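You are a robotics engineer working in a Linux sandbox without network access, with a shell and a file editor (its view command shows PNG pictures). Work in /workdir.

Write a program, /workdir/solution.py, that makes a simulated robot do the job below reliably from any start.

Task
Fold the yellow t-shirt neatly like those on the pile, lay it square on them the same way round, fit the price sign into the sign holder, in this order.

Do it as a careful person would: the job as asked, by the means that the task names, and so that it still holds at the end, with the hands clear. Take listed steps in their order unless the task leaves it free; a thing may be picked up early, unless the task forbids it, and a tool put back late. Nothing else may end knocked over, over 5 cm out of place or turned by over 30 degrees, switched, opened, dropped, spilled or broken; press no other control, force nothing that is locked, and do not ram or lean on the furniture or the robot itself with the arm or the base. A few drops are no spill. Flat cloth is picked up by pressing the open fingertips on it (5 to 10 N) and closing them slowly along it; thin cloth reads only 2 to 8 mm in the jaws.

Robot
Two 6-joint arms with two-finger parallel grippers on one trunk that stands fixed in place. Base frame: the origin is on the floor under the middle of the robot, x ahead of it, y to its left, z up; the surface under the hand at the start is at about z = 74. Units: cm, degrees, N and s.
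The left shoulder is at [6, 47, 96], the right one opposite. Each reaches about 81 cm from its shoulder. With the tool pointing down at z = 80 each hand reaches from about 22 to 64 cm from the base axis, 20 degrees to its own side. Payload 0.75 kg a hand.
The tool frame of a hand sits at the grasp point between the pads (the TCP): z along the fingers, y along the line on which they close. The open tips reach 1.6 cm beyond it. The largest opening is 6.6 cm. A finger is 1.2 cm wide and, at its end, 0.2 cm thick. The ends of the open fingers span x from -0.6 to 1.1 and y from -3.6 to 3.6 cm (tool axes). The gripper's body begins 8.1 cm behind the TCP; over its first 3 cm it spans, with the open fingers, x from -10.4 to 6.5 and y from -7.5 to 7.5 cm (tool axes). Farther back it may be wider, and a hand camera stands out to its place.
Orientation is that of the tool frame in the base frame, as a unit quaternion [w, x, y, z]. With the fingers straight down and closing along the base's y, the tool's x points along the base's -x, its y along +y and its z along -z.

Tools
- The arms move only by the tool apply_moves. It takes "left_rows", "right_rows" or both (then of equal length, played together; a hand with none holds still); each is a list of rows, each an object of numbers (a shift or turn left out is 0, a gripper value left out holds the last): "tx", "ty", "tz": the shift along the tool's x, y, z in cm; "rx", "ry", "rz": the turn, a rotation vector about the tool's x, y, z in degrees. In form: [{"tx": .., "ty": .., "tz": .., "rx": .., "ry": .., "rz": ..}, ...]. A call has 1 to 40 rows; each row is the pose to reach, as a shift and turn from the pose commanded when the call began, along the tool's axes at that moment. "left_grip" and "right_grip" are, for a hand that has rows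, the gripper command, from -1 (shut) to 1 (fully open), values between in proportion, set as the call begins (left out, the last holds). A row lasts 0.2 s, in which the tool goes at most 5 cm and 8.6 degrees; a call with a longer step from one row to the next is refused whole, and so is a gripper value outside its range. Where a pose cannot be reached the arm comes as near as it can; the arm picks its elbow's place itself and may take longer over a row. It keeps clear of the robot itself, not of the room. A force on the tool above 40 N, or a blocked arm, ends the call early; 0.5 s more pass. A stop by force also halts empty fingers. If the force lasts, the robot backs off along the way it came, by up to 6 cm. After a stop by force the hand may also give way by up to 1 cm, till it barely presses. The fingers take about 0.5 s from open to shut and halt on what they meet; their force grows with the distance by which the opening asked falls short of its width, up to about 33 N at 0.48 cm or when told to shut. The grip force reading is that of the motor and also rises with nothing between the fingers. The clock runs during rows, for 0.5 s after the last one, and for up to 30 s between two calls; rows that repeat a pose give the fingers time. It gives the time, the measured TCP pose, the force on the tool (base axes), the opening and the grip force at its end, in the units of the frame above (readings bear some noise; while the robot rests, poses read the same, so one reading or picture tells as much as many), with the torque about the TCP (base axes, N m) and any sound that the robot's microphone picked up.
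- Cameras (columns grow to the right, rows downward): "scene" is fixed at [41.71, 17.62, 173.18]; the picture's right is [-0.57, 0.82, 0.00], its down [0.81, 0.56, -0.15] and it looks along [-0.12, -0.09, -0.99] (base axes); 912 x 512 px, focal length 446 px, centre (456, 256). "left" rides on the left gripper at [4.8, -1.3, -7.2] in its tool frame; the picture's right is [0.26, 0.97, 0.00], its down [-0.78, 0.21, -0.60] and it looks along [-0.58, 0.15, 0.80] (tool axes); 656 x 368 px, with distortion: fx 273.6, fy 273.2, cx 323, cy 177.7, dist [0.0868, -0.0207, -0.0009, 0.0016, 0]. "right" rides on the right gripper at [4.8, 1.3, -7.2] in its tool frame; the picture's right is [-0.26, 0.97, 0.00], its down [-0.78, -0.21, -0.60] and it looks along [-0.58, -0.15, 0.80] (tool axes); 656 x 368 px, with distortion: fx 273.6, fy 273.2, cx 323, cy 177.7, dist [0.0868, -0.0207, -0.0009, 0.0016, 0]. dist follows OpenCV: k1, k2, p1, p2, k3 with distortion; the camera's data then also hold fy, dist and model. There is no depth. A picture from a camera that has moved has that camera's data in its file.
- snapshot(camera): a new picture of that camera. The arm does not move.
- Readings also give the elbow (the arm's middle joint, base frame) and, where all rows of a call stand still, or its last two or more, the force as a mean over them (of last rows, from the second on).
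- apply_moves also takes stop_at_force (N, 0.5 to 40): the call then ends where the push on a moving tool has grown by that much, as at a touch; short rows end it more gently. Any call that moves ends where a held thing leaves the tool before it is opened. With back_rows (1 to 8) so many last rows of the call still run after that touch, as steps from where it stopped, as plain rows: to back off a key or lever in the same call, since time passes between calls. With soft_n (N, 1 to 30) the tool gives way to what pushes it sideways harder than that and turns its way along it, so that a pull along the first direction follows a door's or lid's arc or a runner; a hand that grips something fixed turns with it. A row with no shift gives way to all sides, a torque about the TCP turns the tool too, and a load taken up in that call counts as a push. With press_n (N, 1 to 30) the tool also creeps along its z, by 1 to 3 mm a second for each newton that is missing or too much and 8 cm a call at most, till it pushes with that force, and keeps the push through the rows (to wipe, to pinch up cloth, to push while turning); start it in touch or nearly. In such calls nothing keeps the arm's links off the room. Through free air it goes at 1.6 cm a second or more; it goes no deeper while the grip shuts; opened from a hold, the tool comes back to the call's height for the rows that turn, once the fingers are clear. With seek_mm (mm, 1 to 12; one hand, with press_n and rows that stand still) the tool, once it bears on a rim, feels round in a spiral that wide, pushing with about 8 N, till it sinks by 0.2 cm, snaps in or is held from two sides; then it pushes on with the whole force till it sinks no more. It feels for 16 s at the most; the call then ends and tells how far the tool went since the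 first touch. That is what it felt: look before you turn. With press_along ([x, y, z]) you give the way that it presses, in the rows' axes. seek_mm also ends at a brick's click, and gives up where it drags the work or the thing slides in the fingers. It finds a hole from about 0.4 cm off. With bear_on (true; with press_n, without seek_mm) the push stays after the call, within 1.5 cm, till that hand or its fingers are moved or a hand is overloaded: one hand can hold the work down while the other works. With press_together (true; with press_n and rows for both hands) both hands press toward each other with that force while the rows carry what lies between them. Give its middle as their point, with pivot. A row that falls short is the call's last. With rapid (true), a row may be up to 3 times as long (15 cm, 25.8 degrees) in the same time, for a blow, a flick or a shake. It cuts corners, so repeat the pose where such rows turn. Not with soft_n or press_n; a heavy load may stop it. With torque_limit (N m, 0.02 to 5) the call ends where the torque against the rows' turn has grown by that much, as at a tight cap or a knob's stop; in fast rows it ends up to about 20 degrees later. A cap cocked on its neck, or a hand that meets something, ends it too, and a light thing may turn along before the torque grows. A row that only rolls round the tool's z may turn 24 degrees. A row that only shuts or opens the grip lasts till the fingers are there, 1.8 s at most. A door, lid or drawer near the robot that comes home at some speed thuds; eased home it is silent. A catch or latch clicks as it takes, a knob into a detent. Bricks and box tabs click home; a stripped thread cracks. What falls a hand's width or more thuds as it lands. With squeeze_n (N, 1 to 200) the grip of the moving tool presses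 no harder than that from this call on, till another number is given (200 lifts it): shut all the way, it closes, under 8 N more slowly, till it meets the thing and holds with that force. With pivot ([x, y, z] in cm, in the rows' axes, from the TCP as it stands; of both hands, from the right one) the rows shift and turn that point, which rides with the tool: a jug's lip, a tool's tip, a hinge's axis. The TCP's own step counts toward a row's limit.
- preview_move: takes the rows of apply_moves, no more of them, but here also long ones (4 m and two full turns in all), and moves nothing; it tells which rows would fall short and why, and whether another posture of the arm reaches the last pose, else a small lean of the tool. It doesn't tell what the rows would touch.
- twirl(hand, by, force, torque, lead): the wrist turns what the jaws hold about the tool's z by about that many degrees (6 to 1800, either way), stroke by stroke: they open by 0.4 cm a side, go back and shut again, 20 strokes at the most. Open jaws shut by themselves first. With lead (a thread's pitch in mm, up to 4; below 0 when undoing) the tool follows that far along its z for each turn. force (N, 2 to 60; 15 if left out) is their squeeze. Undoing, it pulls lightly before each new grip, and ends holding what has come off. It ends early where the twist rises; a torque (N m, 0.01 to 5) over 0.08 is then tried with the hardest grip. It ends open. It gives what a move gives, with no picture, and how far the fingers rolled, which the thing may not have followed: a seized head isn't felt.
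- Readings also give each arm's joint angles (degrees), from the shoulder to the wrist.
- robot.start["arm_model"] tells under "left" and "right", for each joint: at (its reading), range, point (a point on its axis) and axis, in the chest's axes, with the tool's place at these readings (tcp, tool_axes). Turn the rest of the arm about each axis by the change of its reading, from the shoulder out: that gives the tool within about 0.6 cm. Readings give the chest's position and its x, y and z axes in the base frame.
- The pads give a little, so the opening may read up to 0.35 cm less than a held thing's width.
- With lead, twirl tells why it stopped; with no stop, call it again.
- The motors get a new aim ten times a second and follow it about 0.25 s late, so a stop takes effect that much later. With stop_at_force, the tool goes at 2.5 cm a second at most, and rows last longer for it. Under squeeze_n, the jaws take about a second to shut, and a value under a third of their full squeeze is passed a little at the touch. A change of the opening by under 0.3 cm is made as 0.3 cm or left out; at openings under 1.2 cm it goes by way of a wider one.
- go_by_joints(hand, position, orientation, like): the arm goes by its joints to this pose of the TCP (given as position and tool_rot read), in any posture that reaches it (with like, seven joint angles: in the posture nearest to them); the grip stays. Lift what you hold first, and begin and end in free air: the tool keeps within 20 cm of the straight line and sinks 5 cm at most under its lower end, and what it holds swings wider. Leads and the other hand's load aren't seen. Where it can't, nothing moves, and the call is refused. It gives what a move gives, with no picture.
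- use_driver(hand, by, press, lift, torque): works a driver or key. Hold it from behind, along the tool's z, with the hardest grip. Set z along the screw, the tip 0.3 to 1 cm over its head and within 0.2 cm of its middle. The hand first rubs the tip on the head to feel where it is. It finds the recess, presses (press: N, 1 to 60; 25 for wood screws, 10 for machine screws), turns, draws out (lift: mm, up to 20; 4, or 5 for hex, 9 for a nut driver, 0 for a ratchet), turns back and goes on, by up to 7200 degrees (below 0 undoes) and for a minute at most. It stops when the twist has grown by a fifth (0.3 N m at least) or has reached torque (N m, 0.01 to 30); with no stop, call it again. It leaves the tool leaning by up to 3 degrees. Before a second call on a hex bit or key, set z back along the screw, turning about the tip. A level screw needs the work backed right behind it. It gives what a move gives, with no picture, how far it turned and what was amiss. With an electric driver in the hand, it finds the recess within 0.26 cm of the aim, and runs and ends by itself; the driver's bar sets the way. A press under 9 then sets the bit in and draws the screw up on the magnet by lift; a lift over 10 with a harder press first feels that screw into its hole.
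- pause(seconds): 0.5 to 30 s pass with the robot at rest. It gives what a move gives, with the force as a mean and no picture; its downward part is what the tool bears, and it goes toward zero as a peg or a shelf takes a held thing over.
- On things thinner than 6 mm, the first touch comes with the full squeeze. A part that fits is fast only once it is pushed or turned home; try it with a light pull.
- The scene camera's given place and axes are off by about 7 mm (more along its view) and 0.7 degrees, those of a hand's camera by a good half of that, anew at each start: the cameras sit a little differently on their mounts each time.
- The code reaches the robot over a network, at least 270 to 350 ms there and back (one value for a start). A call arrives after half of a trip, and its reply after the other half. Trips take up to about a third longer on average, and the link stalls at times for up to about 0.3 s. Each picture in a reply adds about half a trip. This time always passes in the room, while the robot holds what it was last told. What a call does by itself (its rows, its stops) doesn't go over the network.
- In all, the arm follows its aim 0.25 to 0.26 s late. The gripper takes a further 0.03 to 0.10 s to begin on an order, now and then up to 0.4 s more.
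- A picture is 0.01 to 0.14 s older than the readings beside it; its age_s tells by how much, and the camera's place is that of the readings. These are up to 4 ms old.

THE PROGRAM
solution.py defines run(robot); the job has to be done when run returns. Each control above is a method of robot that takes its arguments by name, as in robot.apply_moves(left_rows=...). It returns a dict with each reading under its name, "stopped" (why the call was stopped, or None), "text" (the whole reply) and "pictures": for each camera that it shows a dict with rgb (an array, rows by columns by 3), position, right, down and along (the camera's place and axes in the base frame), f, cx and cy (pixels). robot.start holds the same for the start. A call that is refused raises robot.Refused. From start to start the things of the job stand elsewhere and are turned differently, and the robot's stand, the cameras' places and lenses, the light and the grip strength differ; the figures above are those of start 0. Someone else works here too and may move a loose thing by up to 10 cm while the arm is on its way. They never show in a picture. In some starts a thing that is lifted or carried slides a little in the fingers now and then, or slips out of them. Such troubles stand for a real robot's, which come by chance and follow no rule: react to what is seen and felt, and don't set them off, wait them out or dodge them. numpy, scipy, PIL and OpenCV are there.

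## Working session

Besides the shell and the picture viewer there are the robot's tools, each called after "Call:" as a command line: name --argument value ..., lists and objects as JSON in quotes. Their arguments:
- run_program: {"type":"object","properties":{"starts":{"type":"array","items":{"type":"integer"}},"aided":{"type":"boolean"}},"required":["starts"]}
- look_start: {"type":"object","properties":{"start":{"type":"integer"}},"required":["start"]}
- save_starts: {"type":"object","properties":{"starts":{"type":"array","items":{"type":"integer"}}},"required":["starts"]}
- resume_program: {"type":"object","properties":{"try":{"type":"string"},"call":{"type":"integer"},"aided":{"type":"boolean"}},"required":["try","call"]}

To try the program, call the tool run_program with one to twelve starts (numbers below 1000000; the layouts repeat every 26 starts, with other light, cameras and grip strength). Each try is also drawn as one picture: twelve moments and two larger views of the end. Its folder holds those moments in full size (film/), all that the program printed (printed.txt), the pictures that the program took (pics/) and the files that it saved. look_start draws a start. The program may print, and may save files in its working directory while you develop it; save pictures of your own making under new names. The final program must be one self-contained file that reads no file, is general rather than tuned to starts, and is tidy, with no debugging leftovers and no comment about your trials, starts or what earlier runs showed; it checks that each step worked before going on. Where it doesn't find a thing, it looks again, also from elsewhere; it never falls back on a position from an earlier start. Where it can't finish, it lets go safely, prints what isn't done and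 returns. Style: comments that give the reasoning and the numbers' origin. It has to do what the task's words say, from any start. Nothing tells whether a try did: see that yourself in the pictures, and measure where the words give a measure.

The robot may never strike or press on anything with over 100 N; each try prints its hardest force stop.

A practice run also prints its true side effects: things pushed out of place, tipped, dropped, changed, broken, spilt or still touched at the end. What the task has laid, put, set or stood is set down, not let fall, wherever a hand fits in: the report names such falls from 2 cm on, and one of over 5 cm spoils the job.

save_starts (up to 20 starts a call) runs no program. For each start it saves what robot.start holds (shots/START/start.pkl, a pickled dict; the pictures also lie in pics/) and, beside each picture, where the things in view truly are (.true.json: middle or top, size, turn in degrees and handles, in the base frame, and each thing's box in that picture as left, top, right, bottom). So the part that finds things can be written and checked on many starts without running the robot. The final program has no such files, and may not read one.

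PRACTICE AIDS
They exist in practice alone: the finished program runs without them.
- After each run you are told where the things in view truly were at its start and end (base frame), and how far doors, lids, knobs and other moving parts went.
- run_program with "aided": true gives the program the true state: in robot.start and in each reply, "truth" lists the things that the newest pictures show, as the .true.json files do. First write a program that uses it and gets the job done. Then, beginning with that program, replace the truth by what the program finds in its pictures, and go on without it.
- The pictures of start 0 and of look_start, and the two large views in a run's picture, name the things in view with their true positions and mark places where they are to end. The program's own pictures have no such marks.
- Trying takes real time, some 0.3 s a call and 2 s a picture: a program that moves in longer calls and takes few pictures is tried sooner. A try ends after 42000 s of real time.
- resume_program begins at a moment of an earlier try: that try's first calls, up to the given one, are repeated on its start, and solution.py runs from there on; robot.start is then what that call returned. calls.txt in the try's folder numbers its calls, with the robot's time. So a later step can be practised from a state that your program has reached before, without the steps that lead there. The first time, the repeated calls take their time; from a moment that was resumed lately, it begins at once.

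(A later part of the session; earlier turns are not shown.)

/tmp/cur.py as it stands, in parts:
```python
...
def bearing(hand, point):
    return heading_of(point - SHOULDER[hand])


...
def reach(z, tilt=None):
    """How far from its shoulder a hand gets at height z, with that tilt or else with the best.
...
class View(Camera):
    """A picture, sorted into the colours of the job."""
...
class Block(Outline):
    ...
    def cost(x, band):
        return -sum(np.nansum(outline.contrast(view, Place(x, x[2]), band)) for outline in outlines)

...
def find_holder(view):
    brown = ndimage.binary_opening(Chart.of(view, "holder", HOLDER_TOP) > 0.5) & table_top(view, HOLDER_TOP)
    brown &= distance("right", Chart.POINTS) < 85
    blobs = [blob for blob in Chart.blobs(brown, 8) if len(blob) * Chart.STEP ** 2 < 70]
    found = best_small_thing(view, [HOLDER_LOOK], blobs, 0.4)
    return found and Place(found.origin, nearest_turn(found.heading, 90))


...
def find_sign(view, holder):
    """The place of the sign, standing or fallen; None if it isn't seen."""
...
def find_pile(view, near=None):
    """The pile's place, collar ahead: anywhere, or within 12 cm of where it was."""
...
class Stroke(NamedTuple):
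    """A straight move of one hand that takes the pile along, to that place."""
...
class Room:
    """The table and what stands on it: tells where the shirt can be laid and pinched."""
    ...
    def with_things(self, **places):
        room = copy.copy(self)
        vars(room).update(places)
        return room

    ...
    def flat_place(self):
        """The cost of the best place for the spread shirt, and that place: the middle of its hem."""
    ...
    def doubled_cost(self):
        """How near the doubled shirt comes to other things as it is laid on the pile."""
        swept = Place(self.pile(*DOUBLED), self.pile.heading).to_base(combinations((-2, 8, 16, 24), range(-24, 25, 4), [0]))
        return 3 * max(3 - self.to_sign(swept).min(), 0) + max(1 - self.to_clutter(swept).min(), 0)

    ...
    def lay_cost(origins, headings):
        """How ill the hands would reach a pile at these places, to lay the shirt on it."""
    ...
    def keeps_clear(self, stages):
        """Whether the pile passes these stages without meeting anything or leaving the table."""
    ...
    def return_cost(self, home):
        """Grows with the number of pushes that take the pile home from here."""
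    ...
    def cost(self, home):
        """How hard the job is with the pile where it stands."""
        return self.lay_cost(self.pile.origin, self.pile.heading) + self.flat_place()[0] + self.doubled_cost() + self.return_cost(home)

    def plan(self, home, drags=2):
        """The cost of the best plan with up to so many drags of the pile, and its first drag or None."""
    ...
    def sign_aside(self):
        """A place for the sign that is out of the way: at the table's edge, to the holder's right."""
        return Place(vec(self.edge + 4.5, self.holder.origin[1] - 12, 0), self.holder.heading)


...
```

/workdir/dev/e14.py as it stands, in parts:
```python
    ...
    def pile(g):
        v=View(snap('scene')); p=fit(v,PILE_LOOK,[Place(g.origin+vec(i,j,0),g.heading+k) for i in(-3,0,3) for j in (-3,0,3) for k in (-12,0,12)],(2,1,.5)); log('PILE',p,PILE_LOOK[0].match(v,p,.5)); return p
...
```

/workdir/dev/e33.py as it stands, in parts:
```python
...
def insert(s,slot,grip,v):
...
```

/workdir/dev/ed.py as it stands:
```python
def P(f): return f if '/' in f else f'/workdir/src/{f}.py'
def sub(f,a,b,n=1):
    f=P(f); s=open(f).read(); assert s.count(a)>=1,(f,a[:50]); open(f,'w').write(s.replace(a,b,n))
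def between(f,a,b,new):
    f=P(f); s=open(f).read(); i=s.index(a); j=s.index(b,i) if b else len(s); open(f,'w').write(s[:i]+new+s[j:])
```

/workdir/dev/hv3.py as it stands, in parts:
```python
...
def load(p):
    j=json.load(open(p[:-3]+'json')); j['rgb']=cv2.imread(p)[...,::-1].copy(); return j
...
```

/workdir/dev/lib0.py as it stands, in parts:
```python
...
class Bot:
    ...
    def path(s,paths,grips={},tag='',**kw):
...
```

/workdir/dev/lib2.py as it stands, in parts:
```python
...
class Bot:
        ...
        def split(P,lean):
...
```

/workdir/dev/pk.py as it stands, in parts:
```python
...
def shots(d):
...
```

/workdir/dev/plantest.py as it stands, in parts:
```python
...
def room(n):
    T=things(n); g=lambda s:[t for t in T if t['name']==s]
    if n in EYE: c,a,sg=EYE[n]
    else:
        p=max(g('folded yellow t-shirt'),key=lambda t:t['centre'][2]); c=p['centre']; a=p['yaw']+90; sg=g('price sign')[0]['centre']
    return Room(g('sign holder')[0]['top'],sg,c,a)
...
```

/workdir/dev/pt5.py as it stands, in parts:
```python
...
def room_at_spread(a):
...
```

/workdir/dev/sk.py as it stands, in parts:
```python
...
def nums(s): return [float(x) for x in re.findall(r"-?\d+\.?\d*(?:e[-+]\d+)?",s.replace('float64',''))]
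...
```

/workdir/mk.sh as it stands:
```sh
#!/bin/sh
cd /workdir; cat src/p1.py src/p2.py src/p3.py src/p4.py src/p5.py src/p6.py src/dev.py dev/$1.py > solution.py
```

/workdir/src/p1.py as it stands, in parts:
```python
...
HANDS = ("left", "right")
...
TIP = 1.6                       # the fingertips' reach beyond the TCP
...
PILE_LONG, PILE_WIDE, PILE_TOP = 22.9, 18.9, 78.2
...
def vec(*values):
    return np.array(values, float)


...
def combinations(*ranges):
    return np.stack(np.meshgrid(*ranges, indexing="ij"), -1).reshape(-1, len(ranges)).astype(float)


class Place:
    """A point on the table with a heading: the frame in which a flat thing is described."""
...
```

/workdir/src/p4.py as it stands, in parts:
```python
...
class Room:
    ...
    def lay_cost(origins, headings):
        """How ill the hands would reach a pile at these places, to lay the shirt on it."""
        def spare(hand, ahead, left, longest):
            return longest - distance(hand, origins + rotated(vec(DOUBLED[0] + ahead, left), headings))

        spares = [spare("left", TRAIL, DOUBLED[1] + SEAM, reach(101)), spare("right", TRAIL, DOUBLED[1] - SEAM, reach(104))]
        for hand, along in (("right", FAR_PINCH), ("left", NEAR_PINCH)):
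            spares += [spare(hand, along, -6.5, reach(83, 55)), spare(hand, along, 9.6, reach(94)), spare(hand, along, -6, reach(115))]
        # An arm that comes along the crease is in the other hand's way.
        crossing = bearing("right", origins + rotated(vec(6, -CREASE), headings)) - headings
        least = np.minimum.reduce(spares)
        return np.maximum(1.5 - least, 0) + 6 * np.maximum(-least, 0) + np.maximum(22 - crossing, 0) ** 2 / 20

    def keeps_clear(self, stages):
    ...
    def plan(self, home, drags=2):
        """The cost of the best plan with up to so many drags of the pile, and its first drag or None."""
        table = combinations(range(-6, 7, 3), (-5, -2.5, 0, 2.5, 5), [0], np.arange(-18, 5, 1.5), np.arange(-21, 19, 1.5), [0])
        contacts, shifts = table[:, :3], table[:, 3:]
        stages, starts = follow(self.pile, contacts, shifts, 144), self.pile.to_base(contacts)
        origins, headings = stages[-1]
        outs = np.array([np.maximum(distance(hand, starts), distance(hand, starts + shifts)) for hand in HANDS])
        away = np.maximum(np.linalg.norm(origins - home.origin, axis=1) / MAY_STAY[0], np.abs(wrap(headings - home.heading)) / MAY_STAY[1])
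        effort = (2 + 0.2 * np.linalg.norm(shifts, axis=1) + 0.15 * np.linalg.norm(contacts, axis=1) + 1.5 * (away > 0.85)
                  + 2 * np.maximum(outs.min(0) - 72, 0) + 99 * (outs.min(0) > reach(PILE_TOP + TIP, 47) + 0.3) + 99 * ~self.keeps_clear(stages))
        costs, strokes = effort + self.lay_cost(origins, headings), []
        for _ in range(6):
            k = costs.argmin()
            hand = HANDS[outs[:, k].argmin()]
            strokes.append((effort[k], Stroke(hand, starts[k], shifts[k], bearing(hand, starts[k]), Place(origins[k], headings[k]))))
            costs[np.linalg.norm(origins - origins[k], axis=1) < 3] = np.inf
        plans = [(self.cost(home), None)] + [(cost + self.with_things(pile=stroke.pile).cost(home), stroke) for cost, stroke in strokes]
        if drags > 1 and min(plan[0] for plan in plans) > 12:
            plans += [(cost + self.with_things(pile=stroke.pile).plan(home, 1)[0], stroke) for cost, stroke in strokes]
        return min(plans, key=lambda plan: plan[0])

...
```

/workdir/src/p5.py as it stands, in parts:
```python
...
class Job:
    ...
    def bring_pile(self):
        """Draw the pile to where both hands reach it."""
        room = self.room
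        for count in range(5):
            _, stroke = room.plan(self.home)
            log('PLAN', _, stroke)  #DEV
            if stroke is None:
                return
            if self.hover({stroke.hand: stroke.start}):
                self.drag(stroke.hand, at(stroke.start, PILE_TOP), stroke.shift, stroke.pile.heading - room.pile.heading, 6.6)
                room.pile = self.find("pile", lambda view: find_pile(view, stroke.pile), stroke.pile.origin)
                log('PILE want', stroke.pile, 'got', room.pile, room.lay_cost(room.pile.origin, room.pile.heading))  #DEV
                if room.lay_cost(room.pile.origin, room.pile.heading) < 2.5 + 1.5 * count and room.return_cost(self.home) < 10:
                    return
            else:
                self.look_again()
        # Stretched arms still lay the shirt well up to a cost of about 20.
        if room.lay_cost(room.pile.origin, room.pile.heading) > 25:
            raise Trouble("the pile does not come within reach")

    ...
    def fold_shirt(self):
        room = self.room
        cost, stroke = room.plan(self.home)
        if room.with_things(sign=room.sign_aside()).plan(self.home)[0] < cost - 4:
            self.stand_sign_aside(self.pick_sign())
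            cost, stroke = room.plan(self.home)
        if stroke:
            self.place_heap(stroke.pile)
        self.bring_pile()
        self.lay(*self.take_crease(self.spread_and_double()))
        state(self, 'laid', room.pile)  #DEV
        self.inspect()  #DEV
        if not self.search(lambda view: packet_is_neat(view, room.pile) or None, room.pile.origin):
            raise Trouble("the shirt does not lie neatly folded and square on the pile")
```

```bash
cd /workdir && python3 - <<'E'
import sys; sys.path.insert(0,'dev')
from ed import *
sub('p4','''        effort = (2 + 0.2 * np.linalg.norm(shifts, axis=1) + 0.15 * np.linalg.norm(contacts, axis=1) + 1.5 * (away > 0.85)
                  + 2 * np.maximum(outs.min(0) - 72, 0) + 99 * (outs.min(0) > reach(PILE_TOP + TIP, 47) + 0.3) + 99 * ~self.keeps_clear(stages))
''','''        # Beyond 72 cm from the shoulder the fingertips slide over the pile without taking it along.
        effort = (2 + 0.2 * np.linalg.norm(shifts, axis=1) + 0.15 * np.linalg.norm(contacts, axis=1) + 1.5 * (away > 0.85)
                  + 8 * np.maximum(outs.min(0) - 71.3, 0) ** 2 + 99 * ~self.keeps_clear(stages))
''')
E
cat dev/pt5.py; ./mk.sh e31; for n in 25 181; do rm -f /tmp/mock/log.txt; python3 dev/mock.py $n | tail -1| cut -c1-400; grep -E "^(PLAN|SURVEY|PILE|HELD|DOUBLED)" /tmp/mock/log.txt | cut -c1-250; done
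```

```text
import sys,glob,re; sys.path.insert(0,'/workdir/dev')
import pk
from pk import *
exec(open('/workdir/src/p4.py').read())
Place.__repr__=lambda s:'(%.1f %.1f h%.1f)'%(s.origin[0],s.origin[1],s.heading)
def room_at_spread(a):
    run,n=a.split(':'); lines,get=shots(f'/workdir/runs/{run}_start{n}')
    q=nums(next(l for l in lines if l.startswith('SURVEY'))); pl=lambda k:Place(vec(q[k],q[k+1],0),q[k+2])
    r=Room(get('^SURVEY'),pl(0),pl(3),pl(6)); i=next(i for i,l in enumerate(lines) if l.startswith('FLAT PLAN'))
    P=[l for l in lines[:i] if l.startswith('PILE want')]
    if P: w=nums(P[-1]); r.pile=Place(vec(w[3],w[4],0),w[5])
    S=[l for l in lines[:i] if l.startswith('SIGN')]
    if S: w=nums(S[-1]); r.sign=Place(vec(w[0],w[1],0),w[2])
    return r
if __name__=='__main__':
  for a in sys.argv[1].split():
    r=room_at_spread(a); c,H=r.flat_place(); seam=H(HALF,-SEAM)
    print(a,'edge',r.edge,r.pile,'%.1f'%c,H,'over %.1f'%(r.edge-H(0,-15.5)[0]),'seamR %.1f'%distance('right',seam),'pile %.1f'%r.to_pile(seam),'seamL %.1f'%distance('left',H(HALF,SEAM)),'hangR %.1f'%distance('right',H(-4,-24.8)),'slL %.1f'%distance('left',H(29,19.8)))
25 ok 655.4 ['REACH 123 right -0.3', 'GAP 123 -0.1 22 23', 'REACH 124 right -1.9', 'REACH 125 right -4.4', 'REACH 125 left -1.6', 'REACH 126 right -4.4', 'REACH 127 right -4.4', 'REACH 128 right -4.5', 'REACH 129 left -1.6', 'REACH 130 left -1.6', 'REACH 131 left -1.7', 'REACH 132 right -3.3', 'REACH 134 left -0.6', 'GAP 134 0.4 6 8', 'GAP 135 -0.5 2 11', 'GAP 136 0.8 2 3', 'GAP 137 -0.2 2 4', 'GA
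SURVEY (43.2 -3.3 h90.0) (46.6 -17.0 h109.7) (63.7 -0.6 h23.3) edge 34.0
PLAN 32.08 Stroke(hand='right', start=array([62.91813508, -6.42000014,  0.        ]), shift=array([-6.,  0.,  0.]), heading=np.float64(35.48711377234267), pile=(58.8 -0.9 h12.3))
PILE want (58.8 -0.9 h12.3) got (58.8 -0.9 h12.3) 19.54
PLAN 26.51 Stroke(hand='right', start=array([58.78043169, -0.8944367 ,  0.        ]), shift=array([ 4.5, -4.5,  0. ]), heading=np.float64(41.13835583543447), pile=(63.3 -5.4 h12.3))
PILE want (63.3 -5.4 h12.3) got (63.3 -5.4 h12.3) 23.69
PLAN 21.74 None
DOUBLED PLAN (51.6 -4.5 h12.3) (63.3 -5.4 h12.3)
HELD AT [ 2.4  -8.11 78.87] [21.61 -5.13 78.86] [-8.8  -4.71 78.87] [10.41 -1.73 78.86] {'right': np.float64(31.877565670714727), 'left': np.float64(-49.83288037968708)}
PILE want (62.2 -0.5 h12.3) got (62.2 -0.5 h12.3) home (63.7 -0.6 h23.3)
181 ok 619.2 ['REACH 85 right -0.5', 'REACH 86 right -2.0', 'REACH 87 right -4.6', 'REACH 87 left -1.4', 'REACH 88 right -4.6', 'REACH 89 right -4.6', 'REACH 90 right -4.7', 'REACH 91 left -1.4', 'REACH 92 left -1.4', 'REACH 93 left -1.4', 'REACH 94 right -3.4', 'REACH 96 right -4.6', 'REACH 97 right -4.6', 'REACH 98 right -4.0', 'REACH 99 right -6.1', 'REACH 100 right -6.1', 'REACH 101 right -6.1
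SURVEY (44.0 -5.5 h88.7) (47.0 -19.1 h108.4) (65.0 -3.0 h22.4) edge 35.25
PLAN 29.02 Stroke(hand='right', start=array([64.13008196, -8.72034749,  0.        ]), shift=array([-3. , -1.5,  0. ]), heading=np.float64(33.36558694287686), pile=(62.5 -4.6 h17.4))
PILE want (62.5 -4.6 h17.4) got (62.5 -4.6 h17.4) 23.65
PLAN 25.47 None
DOUBLED PLAN (50.8 -4.7 h17.4) (62.5 -4.6 h17.4)
HELD AT [ 2.39 -8.1  78.87] [22.61 -9.14 78.86] [-8.81 -4.7  78.87] [11.41 -5.74 78.86] {'right': np.float64(30.33120581090666), 'left': np.float64(-49.84159188577981)}
```

```bash
cd /workdir && cat > dev/pt6.py <<'E'
import sys; sys.path.insert(0,'/workdir/dev')
from pt5 import *
import time
r=room_at_spread(sys.argv[1]); lines,_=shots('/workdir/runs/%s_start%s'%tuple(sys.argv[1].split(':'))); q=nums(next(l for l in lines if l.startswith('SURVEY'))); home=Place(vec(q[6],q[7],0),q[8]); r.pile=home
print(r.holder,r.sign,home,r.sign_aside())
C=combinations(np.arange(50,68,1.),np.arange(-16,8,1.),np.arange(-15,30,3.)); O=C*vec(1,1,0); L=r.lay_cost(O,C[:,2])
for name,rr in(('as is',r),('aside',r.with_things(sign=r.sign_aside()))):
    ok=rr.keeps_clear([(O,C[:,2])]); I=np.where(ok&(L<14))[0]; print(name,len(I)); out=[]
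    for i in I:
        x=rr.with_things(pile=Place(O[i],C[i,2])); out.append((L[i]+x.return_cost(home),i))
    for c,i in sorted(out)[:12]:
        x=rr.with_things(pile=Place(O[i],C[i,2])); print(x.pile,'lay %.1f ret %.1f flat %.1f dbl %.1f'%(L[i],c-L[i],x.flat_place()[0],x.doubled_cost()))
    t=time.time(); print(rr.plan(home),time.time()-t)
E
python3 dev/pt6.py 043:181
```

```text
(44.1 -3.8 h90.0) (40.4 -15.3 h90.9) (64.8 -1.4 h23.5) (40.0 -15.8 h90.0)
as is 192
(61.0 -8.0 h-3.0) lay 4.1 ret 1.2 flat 0.9 dbl 0.0
(61.0 -8.0 h-6.0) lay 7.6 ret 1.2 flat 1.0 dbl 0.0
(61.0 -7.0 h0.0) lay 7.6 ret 1.2 flat 0.9 dbl 0.0
(59.0 -7.0 h3.0) lay 1.0 ret 8.0 flat 0.9 dbl 0.0
(60.0 -8.0 h-6.0) lay 1.5 ret 8.0 flat 0.9 dbl 0.0
(61.0 -7.0 h-3.0) lay 8.3 ret 1.2 flat 1.3 dbl 0.0
(61.0 -7.0 h-6.0) lay 8.8 ret 1.2 flat 1.3 dbl 0.0
(59.0 -7.0 h6.0) lay 2.2 ret 8.0 flat 0.4 dbl 0.0
(62.0 -8.0 h-3.0) lay 9.7 ret 1.2 flat 0.9 dbl 0.0
(60.0 -7.0 h-6.0) lay 3.3 ret 8.0 flat 1.3 dbl 0.0
(60.0 -6.0 h-12.0) lay 10.3 ret 1.2 flat 2.2 dbl 4.3
(61.0 -9.0 h-6.0) lay 11.0 ret 1.2 flat -0.2 dbl 0.0
(np.float64(31.9338918688683), Stroke(hand='right', start=array([63.04569245, -4.88889739,  0.        ]), shift=array([-7.5,  3. ,  0. ]), heading=np.float64(36.43472560943412), pile=(57.9 1.2 h12.3))) 6.082555532455444
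aside 210
(61.0 -8.0 h-3.0) lay 4.1 ret 1.2 flat 0.9 dbl 0.0
(61.0 -8.0 h-6.0) lay 7.6 ret 1.2 flat 1.0 dbl 0.0
(61.0 -7.0 h0.0) lay 7.6 ret 1.2 flat 0.9 dbl 0.0
(59.0 -7.0 h3.0) lay 1.0 ret 8.0 flat 0.9 dbl 0.0
(60.0 -8.0 h-6.0) lay 1.5 ret 8.0 flat 0.9 dbl 0.0
(61.0 -7.0 h-3.0) lay 8.3 ret 1.2 flat 1.3 dbl 0.0
(61.0 -7.0 h-6.0) lay 8.8 ret 1.2 flat 1.3 dbl 0.0
(59.0 -7.0 h6.0) lay 2.2 ret 8.0 flat 0.2 dbl 0.0
(62.0 -8.0 h-3.0) lay 9.7 ret 1.2 flat 0.9 dbl 0.0
(60.0 -7.0 h-6.0) lay 3.3 ret 8.0 flat 1.3 dbl 0.0
(60.0 -6.0 h-12.0) lay 10.3 ret 1.2 flat 2.2 dbl 3.1
(61.0 -9.0 h-6.0) lay 11.0 ret 1.2 flat -0.2 dbl 0.0
(np.float64(31.9338918688683), Stroke(hand='right', start=array([63.04569245, -4.88889739,  0.        ]), shift=array([-7.5,  3. ,  0. ]), heading=np.float64(36.43472560943412), pile=(57.9 1.2 h12.3))) 5.845099449157715
```

```bash
cd /workdir && cp -r src /tmp/src_046pre && python3 - <<'E'
import sys; sys.path.insert(0,'dev')
from ed import *
between('p4','        costs, strokes = effort + self.lay_cost','    def ease','''        costs, strokes, plans = effort + self.lay_cost(origins, headings), [], [(self.cost(home), None)]
        # The full cost is slow to reckon. It is taken for six places well apart, and for more
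        # between them only while there is no good plan.
        nearest = np.full(len(costs), np.inf)
        for apart in [3] * 6 + [1.2] * 24:
            k = np.where(nearest < apart, np.inf, costs).argmin()
            if apart < 3 and min(plan[0] for plan in plans) < max(12, costs[k] + 2):
                break
            hand = HANDS[outs[:, k].argmin()]
            stroke = Stroke(hand, starts[k], shifts[k], bearing(hand, starts[k]), Place(origins[k], headings[k]))
            strokes.append((effort[k], stroke))
            plans.append((effort[k] + self.with_things(pile=stroke.pile).cost(home), stroke))
            nearest = np.minimum(nearest, np.linalg.norm(origins - origins[k], axis=1))
        if drags > 1 and min(plan[0] for plan in plans) > 12:
            plans += [(cost + self.with_things(pile=stroke.pile).plan(home, 1)[0], stroke) for cost, stroke in strokes[:6]]
        return min(plans, key=lambda plan: plan[0])

''')
E
cat > dev/pt7.py <<'E'
import sys; sys.path.insert(0,'/workdir/dev')
from pt5 import *
import time
rng=np.random.default_rng(1)
for a in sys.argv[1].split():
  r=room_at_spread(a); lines,_=shots('/workdir/runs/%s_start%s'%tuple(a.split(':'))); q=nums(next(l for l in lines if l.startswith('SURVEY'))); home=Place(vec(q[6],q[7],0),q[8])
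  for rep in range(int(sys.argv[2])):
    r.pile=home; t=time.time(); out=[]
    for count in range(5):
        c,s=r.plan(home)
        if s is None: break
        r.pile=Place(s.pile.origin+rng.normal(0,.4,3),s.pile.heading+rng.normal(1,2)); L=r.lay_cost(r.pile.origin,r.pile.heading); out.append('%.0f %s'%(c,r.pile))
        if L<2.5+1.5*count and r.return_cost(home)<10: break
    print(a,int(a[4:])%26,home,*out,'lay %.1f ret %.1f'%(r.lay_cost(r.pile.origin,r.pile.heading),r.return_cost(home)),'%.0fs'%(time.time()-t),flush=True)
E
python3 dev/pt7.py "043:181" 5 & python3 dev/pt7.py "043:173 043:174 043:158 043:199" 2; wait
```

```text
043:173 17 (65.6 -4.1 h-5.2) 10 (59.7 -6.6 h-3.0) lay 3.2 ret 2.4 2s
043:173 17 (65.6 -4.1 h-5.2) 10 (60.0 -6.7 h0.8) lay 2.9 ret 2.4 2s
043:174 18 (65.3 6.5 h-20.4) 14 (59.0 -6.0 h1.5) lay 1.3 ret 3.6 7s
043:174 18 (65.3 6.5 h-20.4) 14 (58.5 -6.2 h1.6) lay 0.9 ret 3.6 7s
043:158 2 (55.2 -19.5 h2.0) 3 (55.2 -7.6 h2.5) lay 0.0 ret 2.4 1s
043:158 2 (55.2 -19.5 h2.0) 3 (55.2 -7.6 h5.0) lay 0.0 ret 2.4 1s
043:199 17 (66.0 -3.5 h-5.0) 9 (58.9 -8.7 h-4.5) lay 1.0 ret 2.4 1s
043:199 17 (66.0 -3.5 h-5.0) 9 (60.1 -7.9 h-5.9) lay 1.5 ret 2.4 1s
043:181 25 (64.8 -1.4 h23.5) 27 (58.8 -1.4 h8.2) 15 (59.1 -2.7 h10.4) 18 (59.5 -6.8 h7.1) 16 (58.3 -9.1 h2.1) lay 5.9 ret 8.0 38s
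043:181 25 (64.8 -1.4 h23.5) 27 (58.7 -1.9 h10.3) 16 (58.9 -6.2 h7.9) 13 (57.6 -5.7 h5.3) 14 (57.6 -6.8 h1.3) lay 0.0 ret 4.8 37s
043:181 25 (64.8 -1.4 h23.5) 27 (58.5 -0.9 h12.1) 19 (63.0 -8.7 h7.4) 12 (58.2 -6.0 h2.6) lay 0.7 ret 4.8 29s
043:181 25 (64.8 -1.4 h23.5) 27 (58.6 -1.7 h9.8) 15 (60.5 -5.6 h4.9) 16 (58.3 -12.7 h-7.1) 13 (61.7 -8.4 h-3.8) lay 8.5 ret 1.2 39s
043:181 25 (64.8 -1.4 h23.5) 27 (58.7 -1.6 h8.6) 16 (58.9 -6.0 h5.8) 18 (57.6 -9.4 h-3.5) 16 (60.3 -7.6 h-0.7) 16 (61.7 -8.2 h-0.6) lay 11.1 ret 1.2 48s
```

```bash
cd /workdir && ./mk.sh e31; for n in 181; do rm -f /tmp/mock/log.txt; python3 dev/mock.py $n | tail -1| cut -c1-400; grep -E "^(PLAN|SURVEY|PILE|HELD|DOUBLED)" /tmp/mock/log.txt | cut -c1-250; done
```

```text
181 ok 619.2 ['REACH 85 right -0.5', 'REACH 86 right -2.0', 'REACH 87 right -4.6', 'REACH 87 left -1.4', 'REACH 88 right -4.6', 'REACH 89 right -4.6', 'REACH 90 right -4.7', 'REACH 91 left -1.4', 'REACH 92 left -1.4', 'REACH 93 left -1.4', 'REACH 94 right -3.4', 'REACH 96 right -4.6', 'REACH 97 right -4.6', 'REACH 98 right -4.0', 'REACH 99 right -6.1', 'REACH 100 right -6.1', 'REACH 101 right -6.1
SURVEY (44.0 -5.5 h88.7) (47.0 -19.1 h108.4) (65.0 -3.0 h22.4) edge 35.25
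PLAN 29.02 Stroke(hand='right', start=array([64.13008196, -8.72034749,  0.        ]), shift=array([-3. , -1.5,  0. ]), heading=np.float64(33.36558694287686), pile=(62.5 -4.6 h17.4))
PILE want (62.5 -4.6 h17.4) got (62.5 -4.6 h17.4) 23.65
PLAN 25.47 None
DOUBLED PLAN (50.8 -4.7 h17.4) (62.5 -4.6 h17.4)
HELD AT [ 2.39 -8.1  78.87] [22.61 -9.14 78.86] [-8.81 -4.7  78.87] [11.41 -5.74 78.86] {'right': np.float64(30.33120581090666), 'left': np.float64(-49.84159188577981)}
```

```bash
cd /workdir && cat > dev/pt8.py <<'E'
import sys,pickle,time; sys.path.insert(0,'/workdir/dev')
from pt5 import *
v=View(pickle.load(open('shots/181/start.pkl','rb'))['pictures']['scene']); h=find_holder(v); home=find_pile(v); r=Room(v,h,find_sign(v,h),home)
C=combinations(np.arange(50,68,1.),np.arange(-16,8,1.),np.arange(-15,30,3.)); O=C*vec(1,1,0); L=r.lay_cost(O,C[:,2])
for name,rr in(('as is',r),('aside',r.with_things(sign=r.sign_aside()))):
    ok=rr.keeps_clear([(O,C[:,2])]); I=np.where(ok&(L<14))[0]; print(name,len(I)); out=[]
    for i in I:
        x=rr.with_things(pile=Place(O[i],C[i,2])); out.append((L[i]+x.return_cost(home),i))
    for c,i in sorted(out)[:6]:
        x=rr.with_things(pile=Place(O[i],C[i,2])); print(x.pile,'lay %.1f ret %.1f flat %.1f dbl %.1f'%(L[i],c-L[i],x.flat_place()[0],x.doubled_cost()))
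    t=time.time(); print(rr.plan(home),time.time()-t)
E
python3 dev/pt8.py
```

```text
as is 142
(59.0 -4.0 h-3.0) lay 10.5 ret 3.6 flat 8.7 dbl 11.0
(61.0 -6.0 h-6.0) lay 13.1 ret 1.2 flat 4.0 dbl 10.6
(60.0 -5.0 h-12.0) lay 12.1 ret 2.4 flat 5.9 dbl 6.4
(61.0 -6.0 h-9.0) lay 13.4 ret 1.2 flat 5.0 dbl 10.4
(60.0 -6.0 h-9.0) lay 7.8 ret 8.0 flat 5.9 dbl 7.8
(59.0 -3.0 h3.0) lay 13.9 ret 2.4 flat 9.1 dbl 13.8
(np.float64(29.01593759733523), Stroke(hand='right', start=array([64.13008196, -8.72034749,  0.        ]), shift=array([-3. , -1.5,  0. ]), heading=np.float64(33.36558694287686), pile=(62.5 -4.6 h17.4))) 7.532834053039551
aside 213
(58.0 -9.0 h-6.0) lay 0.4 ret 4.8 flat -0.2 dbl 4.3
(61.0 -8.0 h-3.0) lay 4.1 ret 1.2 flat 0.8 dbl 0.4
(58.0 -9.0 h-3.0) lay 0.9 ret 4.8 flat -1.5 dbl 3.5
(59.0 -8.0 h3.0) lay 3.9 ret 4.8 flat -0.9 dbl 1.0
(61.0 -8.0 h-6.0) lay 7.6 ret 1.2 flat 0.8 dbl 0.0
(60.0 -8.0 h-6.0) lay 1.5 ret 8.0 flat 0.8 dbl 0.2
(np.float64(26.098946873634457), Stroke(hand='right', start=array([64.13008196, -8.72034749,  0.        ]), shift=array([-3. , -1.5,  0. ]), heading=np.float64(33.36558694287686), pile=(62.5 -4.6 h17.4))) 8.33589506149292
```

```bash
cd /workdir && python3 - <<'E'
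import sys; sys.path.insert(0,'dev')
from ed import *
sub('p4','''        return np.maximum(1.5 - least, 0) + 6 * np.maximum(-least, 0) + np.maximum(22 - crossing, 0) ** 2 / 20
''','''        short = np.maximum(-least, 0)
        return np.maximum(1.5 - least, 0) + 4 * short + 2 * short ** 2 + np.maximum(22 - crossing, 0) ** 2 / 20
''')
sub('p5','''        if room.with_things(sign=room.sign_aside()).plan(self.home)[0] < cost - 4:''','''        # The sign is moved out of the way if that helps much, or at all when room is scarce.
        if room.with_things(sign=room.sign_aside()).plan(self.home)[0] < cost - (4 if cost < 20 else 0.5):''')
sub('p5','''        # Stretched arms still lay the shirt well up to a cost of about 20.
        if room.lay_cost(room.pile.origin, room.pile.heading) > 25:''','''        # At this cost the hands fall short by 3 cm.
        if room.lay_cost(room.pile.origin, room.pile.heading) > 35:''')
E
python3 dev/pt8.py | grep Stroke & python3 dev/pt7.py "043:181" 3; wait;  ./mk.sh e31; for n in 181 25; do rm -f /tmp/mock/log.txt; python3 dev/mock.py $n | tail -1| cut -c1-400; grep -E "^(PLAN|SURVEY|PILE|HELD|DOUBLED)" /tmp/mock/log.txt | cut -c1-250; done
```

```text
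(np.float64(35.80568169169787), Stroke(hand='right', start=array([64.13008196, -8.72034749,  0.        ]), shift=array([-4.5, -1.5,  0. ]), heading=np.float64(33.36558694287686), pile=(61.3 -4.6 h14.7))) 7.414552688598633
(np.float64(25.982481092373227), Stroke(hand='right', start=array([64.13008196, -8.72034749,  0.        ]), shift=array([-3. , -1.5,  0. ]), heading=np.float64(33.36558694287686), pile=(62.5 -4.6 h17.4))) 7.9143476486206055
043:181 25 (64.8 -1.4 h23.5) 31 (58.1 1.5 h10.7) 17 (60.6 -6.8 h4.6) lay 5.5 ret 8.0 27s
043:181 25 (64.8 -1.4 h23.5) 31 (58.1 1.3 h14.4) 18 (59.9 -5.8 h9.2) 15 (58.9 -8.1 h2.4) 13 (58.9 -5.3 h8.8) 13 (57.2 -9.5 h-0.9) lay 1.3 ret 4.8 44s
043:181 25 (64.8 -1.4 h23.5) 31 (58.0 1.3 h11.1) 15 (60.0 -6.4 h5.1) 9 (58.4 -7.0 h4.9) lay 1.1 ret 8.0 19s
181 ok 658.3 ['REACH 116 right -0.8', 'REACH 116 left -0.2', 'REACH 117 right -0.8', 'REACH 118 right -0.8', 'REACH 119 right -0.9', 'REACH 120 left -0.2', 'REACH 121 left -0.2', 'REACH 122 left -0.3', 'REACH 125 right -0.7', 'REACH 126 right -0.7', 'REACH 128 right -1.1', 'REACH 129 right -1.1', 'REACH 130 right -1.1', 'REACH 131 right -1.2', 'REACH 132 right -0.1', 'REACH 134 right -1.1', 'REACH
SURVEY (44.0 -5.5 h88.7) (47.0 -19.1 h108.4) (65.0 -3.0 h22.4) edge 35.25
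PLAN 35.81 Stroke(hand='right', start=array([64.13008196, -8.72034749,  0.        ]), shift=array([-4.5, -1.5,  0. ]), heading=np.float64(33.36558694287686), pile=(61.3 -4.6 h14.7))
PILE want (61.3 -4.6 h14.7) got (61.3 -4.6 h14.7) 18.05
PLAN 30.48 None
DOUBLED PLAN (49.6 -4.2 h14.7) (61.3 -4.6 h14.7)
HELD AT [ 2.4  -8.1  78.87] [19.81 -8.14 78.86] [-8.8  -4.7  78.87] [ 8.61 -4.74 78.86] {'right': np.float64(31.70812963126863), 'left': np.float64(-50.617197995224)}
25 ok 636.7 ['REACH 116 right -1.7', 'REACH 116 left -0.4', 'REACH 117 right -1.7', 'REACH 118 right -1.7', 'REACH 119 right -1.8', 'REACH 120 left -0.4', 'REACH 121 left -0.4', 'REACH 122 left -0.5', 'REACH 123 right -0.7', 'GAP 125 -0.0 6 8', 'GAP 126 -2.2 4 11', 'GAP 127 -2.9 2 3', 'GAP 128 -2.7 0 4', 'GAP 129 -1.2 0 4', 'GAP 130 -0.0 0 3', 'GAP 131 0.0 0 2', 'GAP 132 0.2 0 2', 'GAP 133 0.2 0 2
SURVEY (43.2 -3.3 h90.0) (46.6 -17.0 h109.7) (63.7 -0.6 h23.3) edge 34.0
PLAN 32.59 Stroke(hand='right', start=array([60.16351289, -7.60830002,  0.        ]), shift=array([-3., -3.,  0.]), heading=np.float64(36.02741091144165), pile=(61.0 -3.8 h20.6))
PILE want (61.0 -3.8 h20.6) got (61.0 -3.8 h20.6) 21.06
PLAN 27.07 None
DOUBLED PLAN (49.3 -4.6 h20.6) (61.0 -3.8 h20.6)
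HELD AT [ 2.4  -8.1  78.87] [19.81 -8.13 78.86] [-8.8  -4.7  78.87] [ 8.61 -4.73 78.86] {'right': np.float64(32.86526774967104), 'left': np.float64(-50.28589091955615)}
PILE want (60.3 -2.0 h19.1) got (60.3 -2.0 h19.1) home (63.7 -0.6 h23.3)
```

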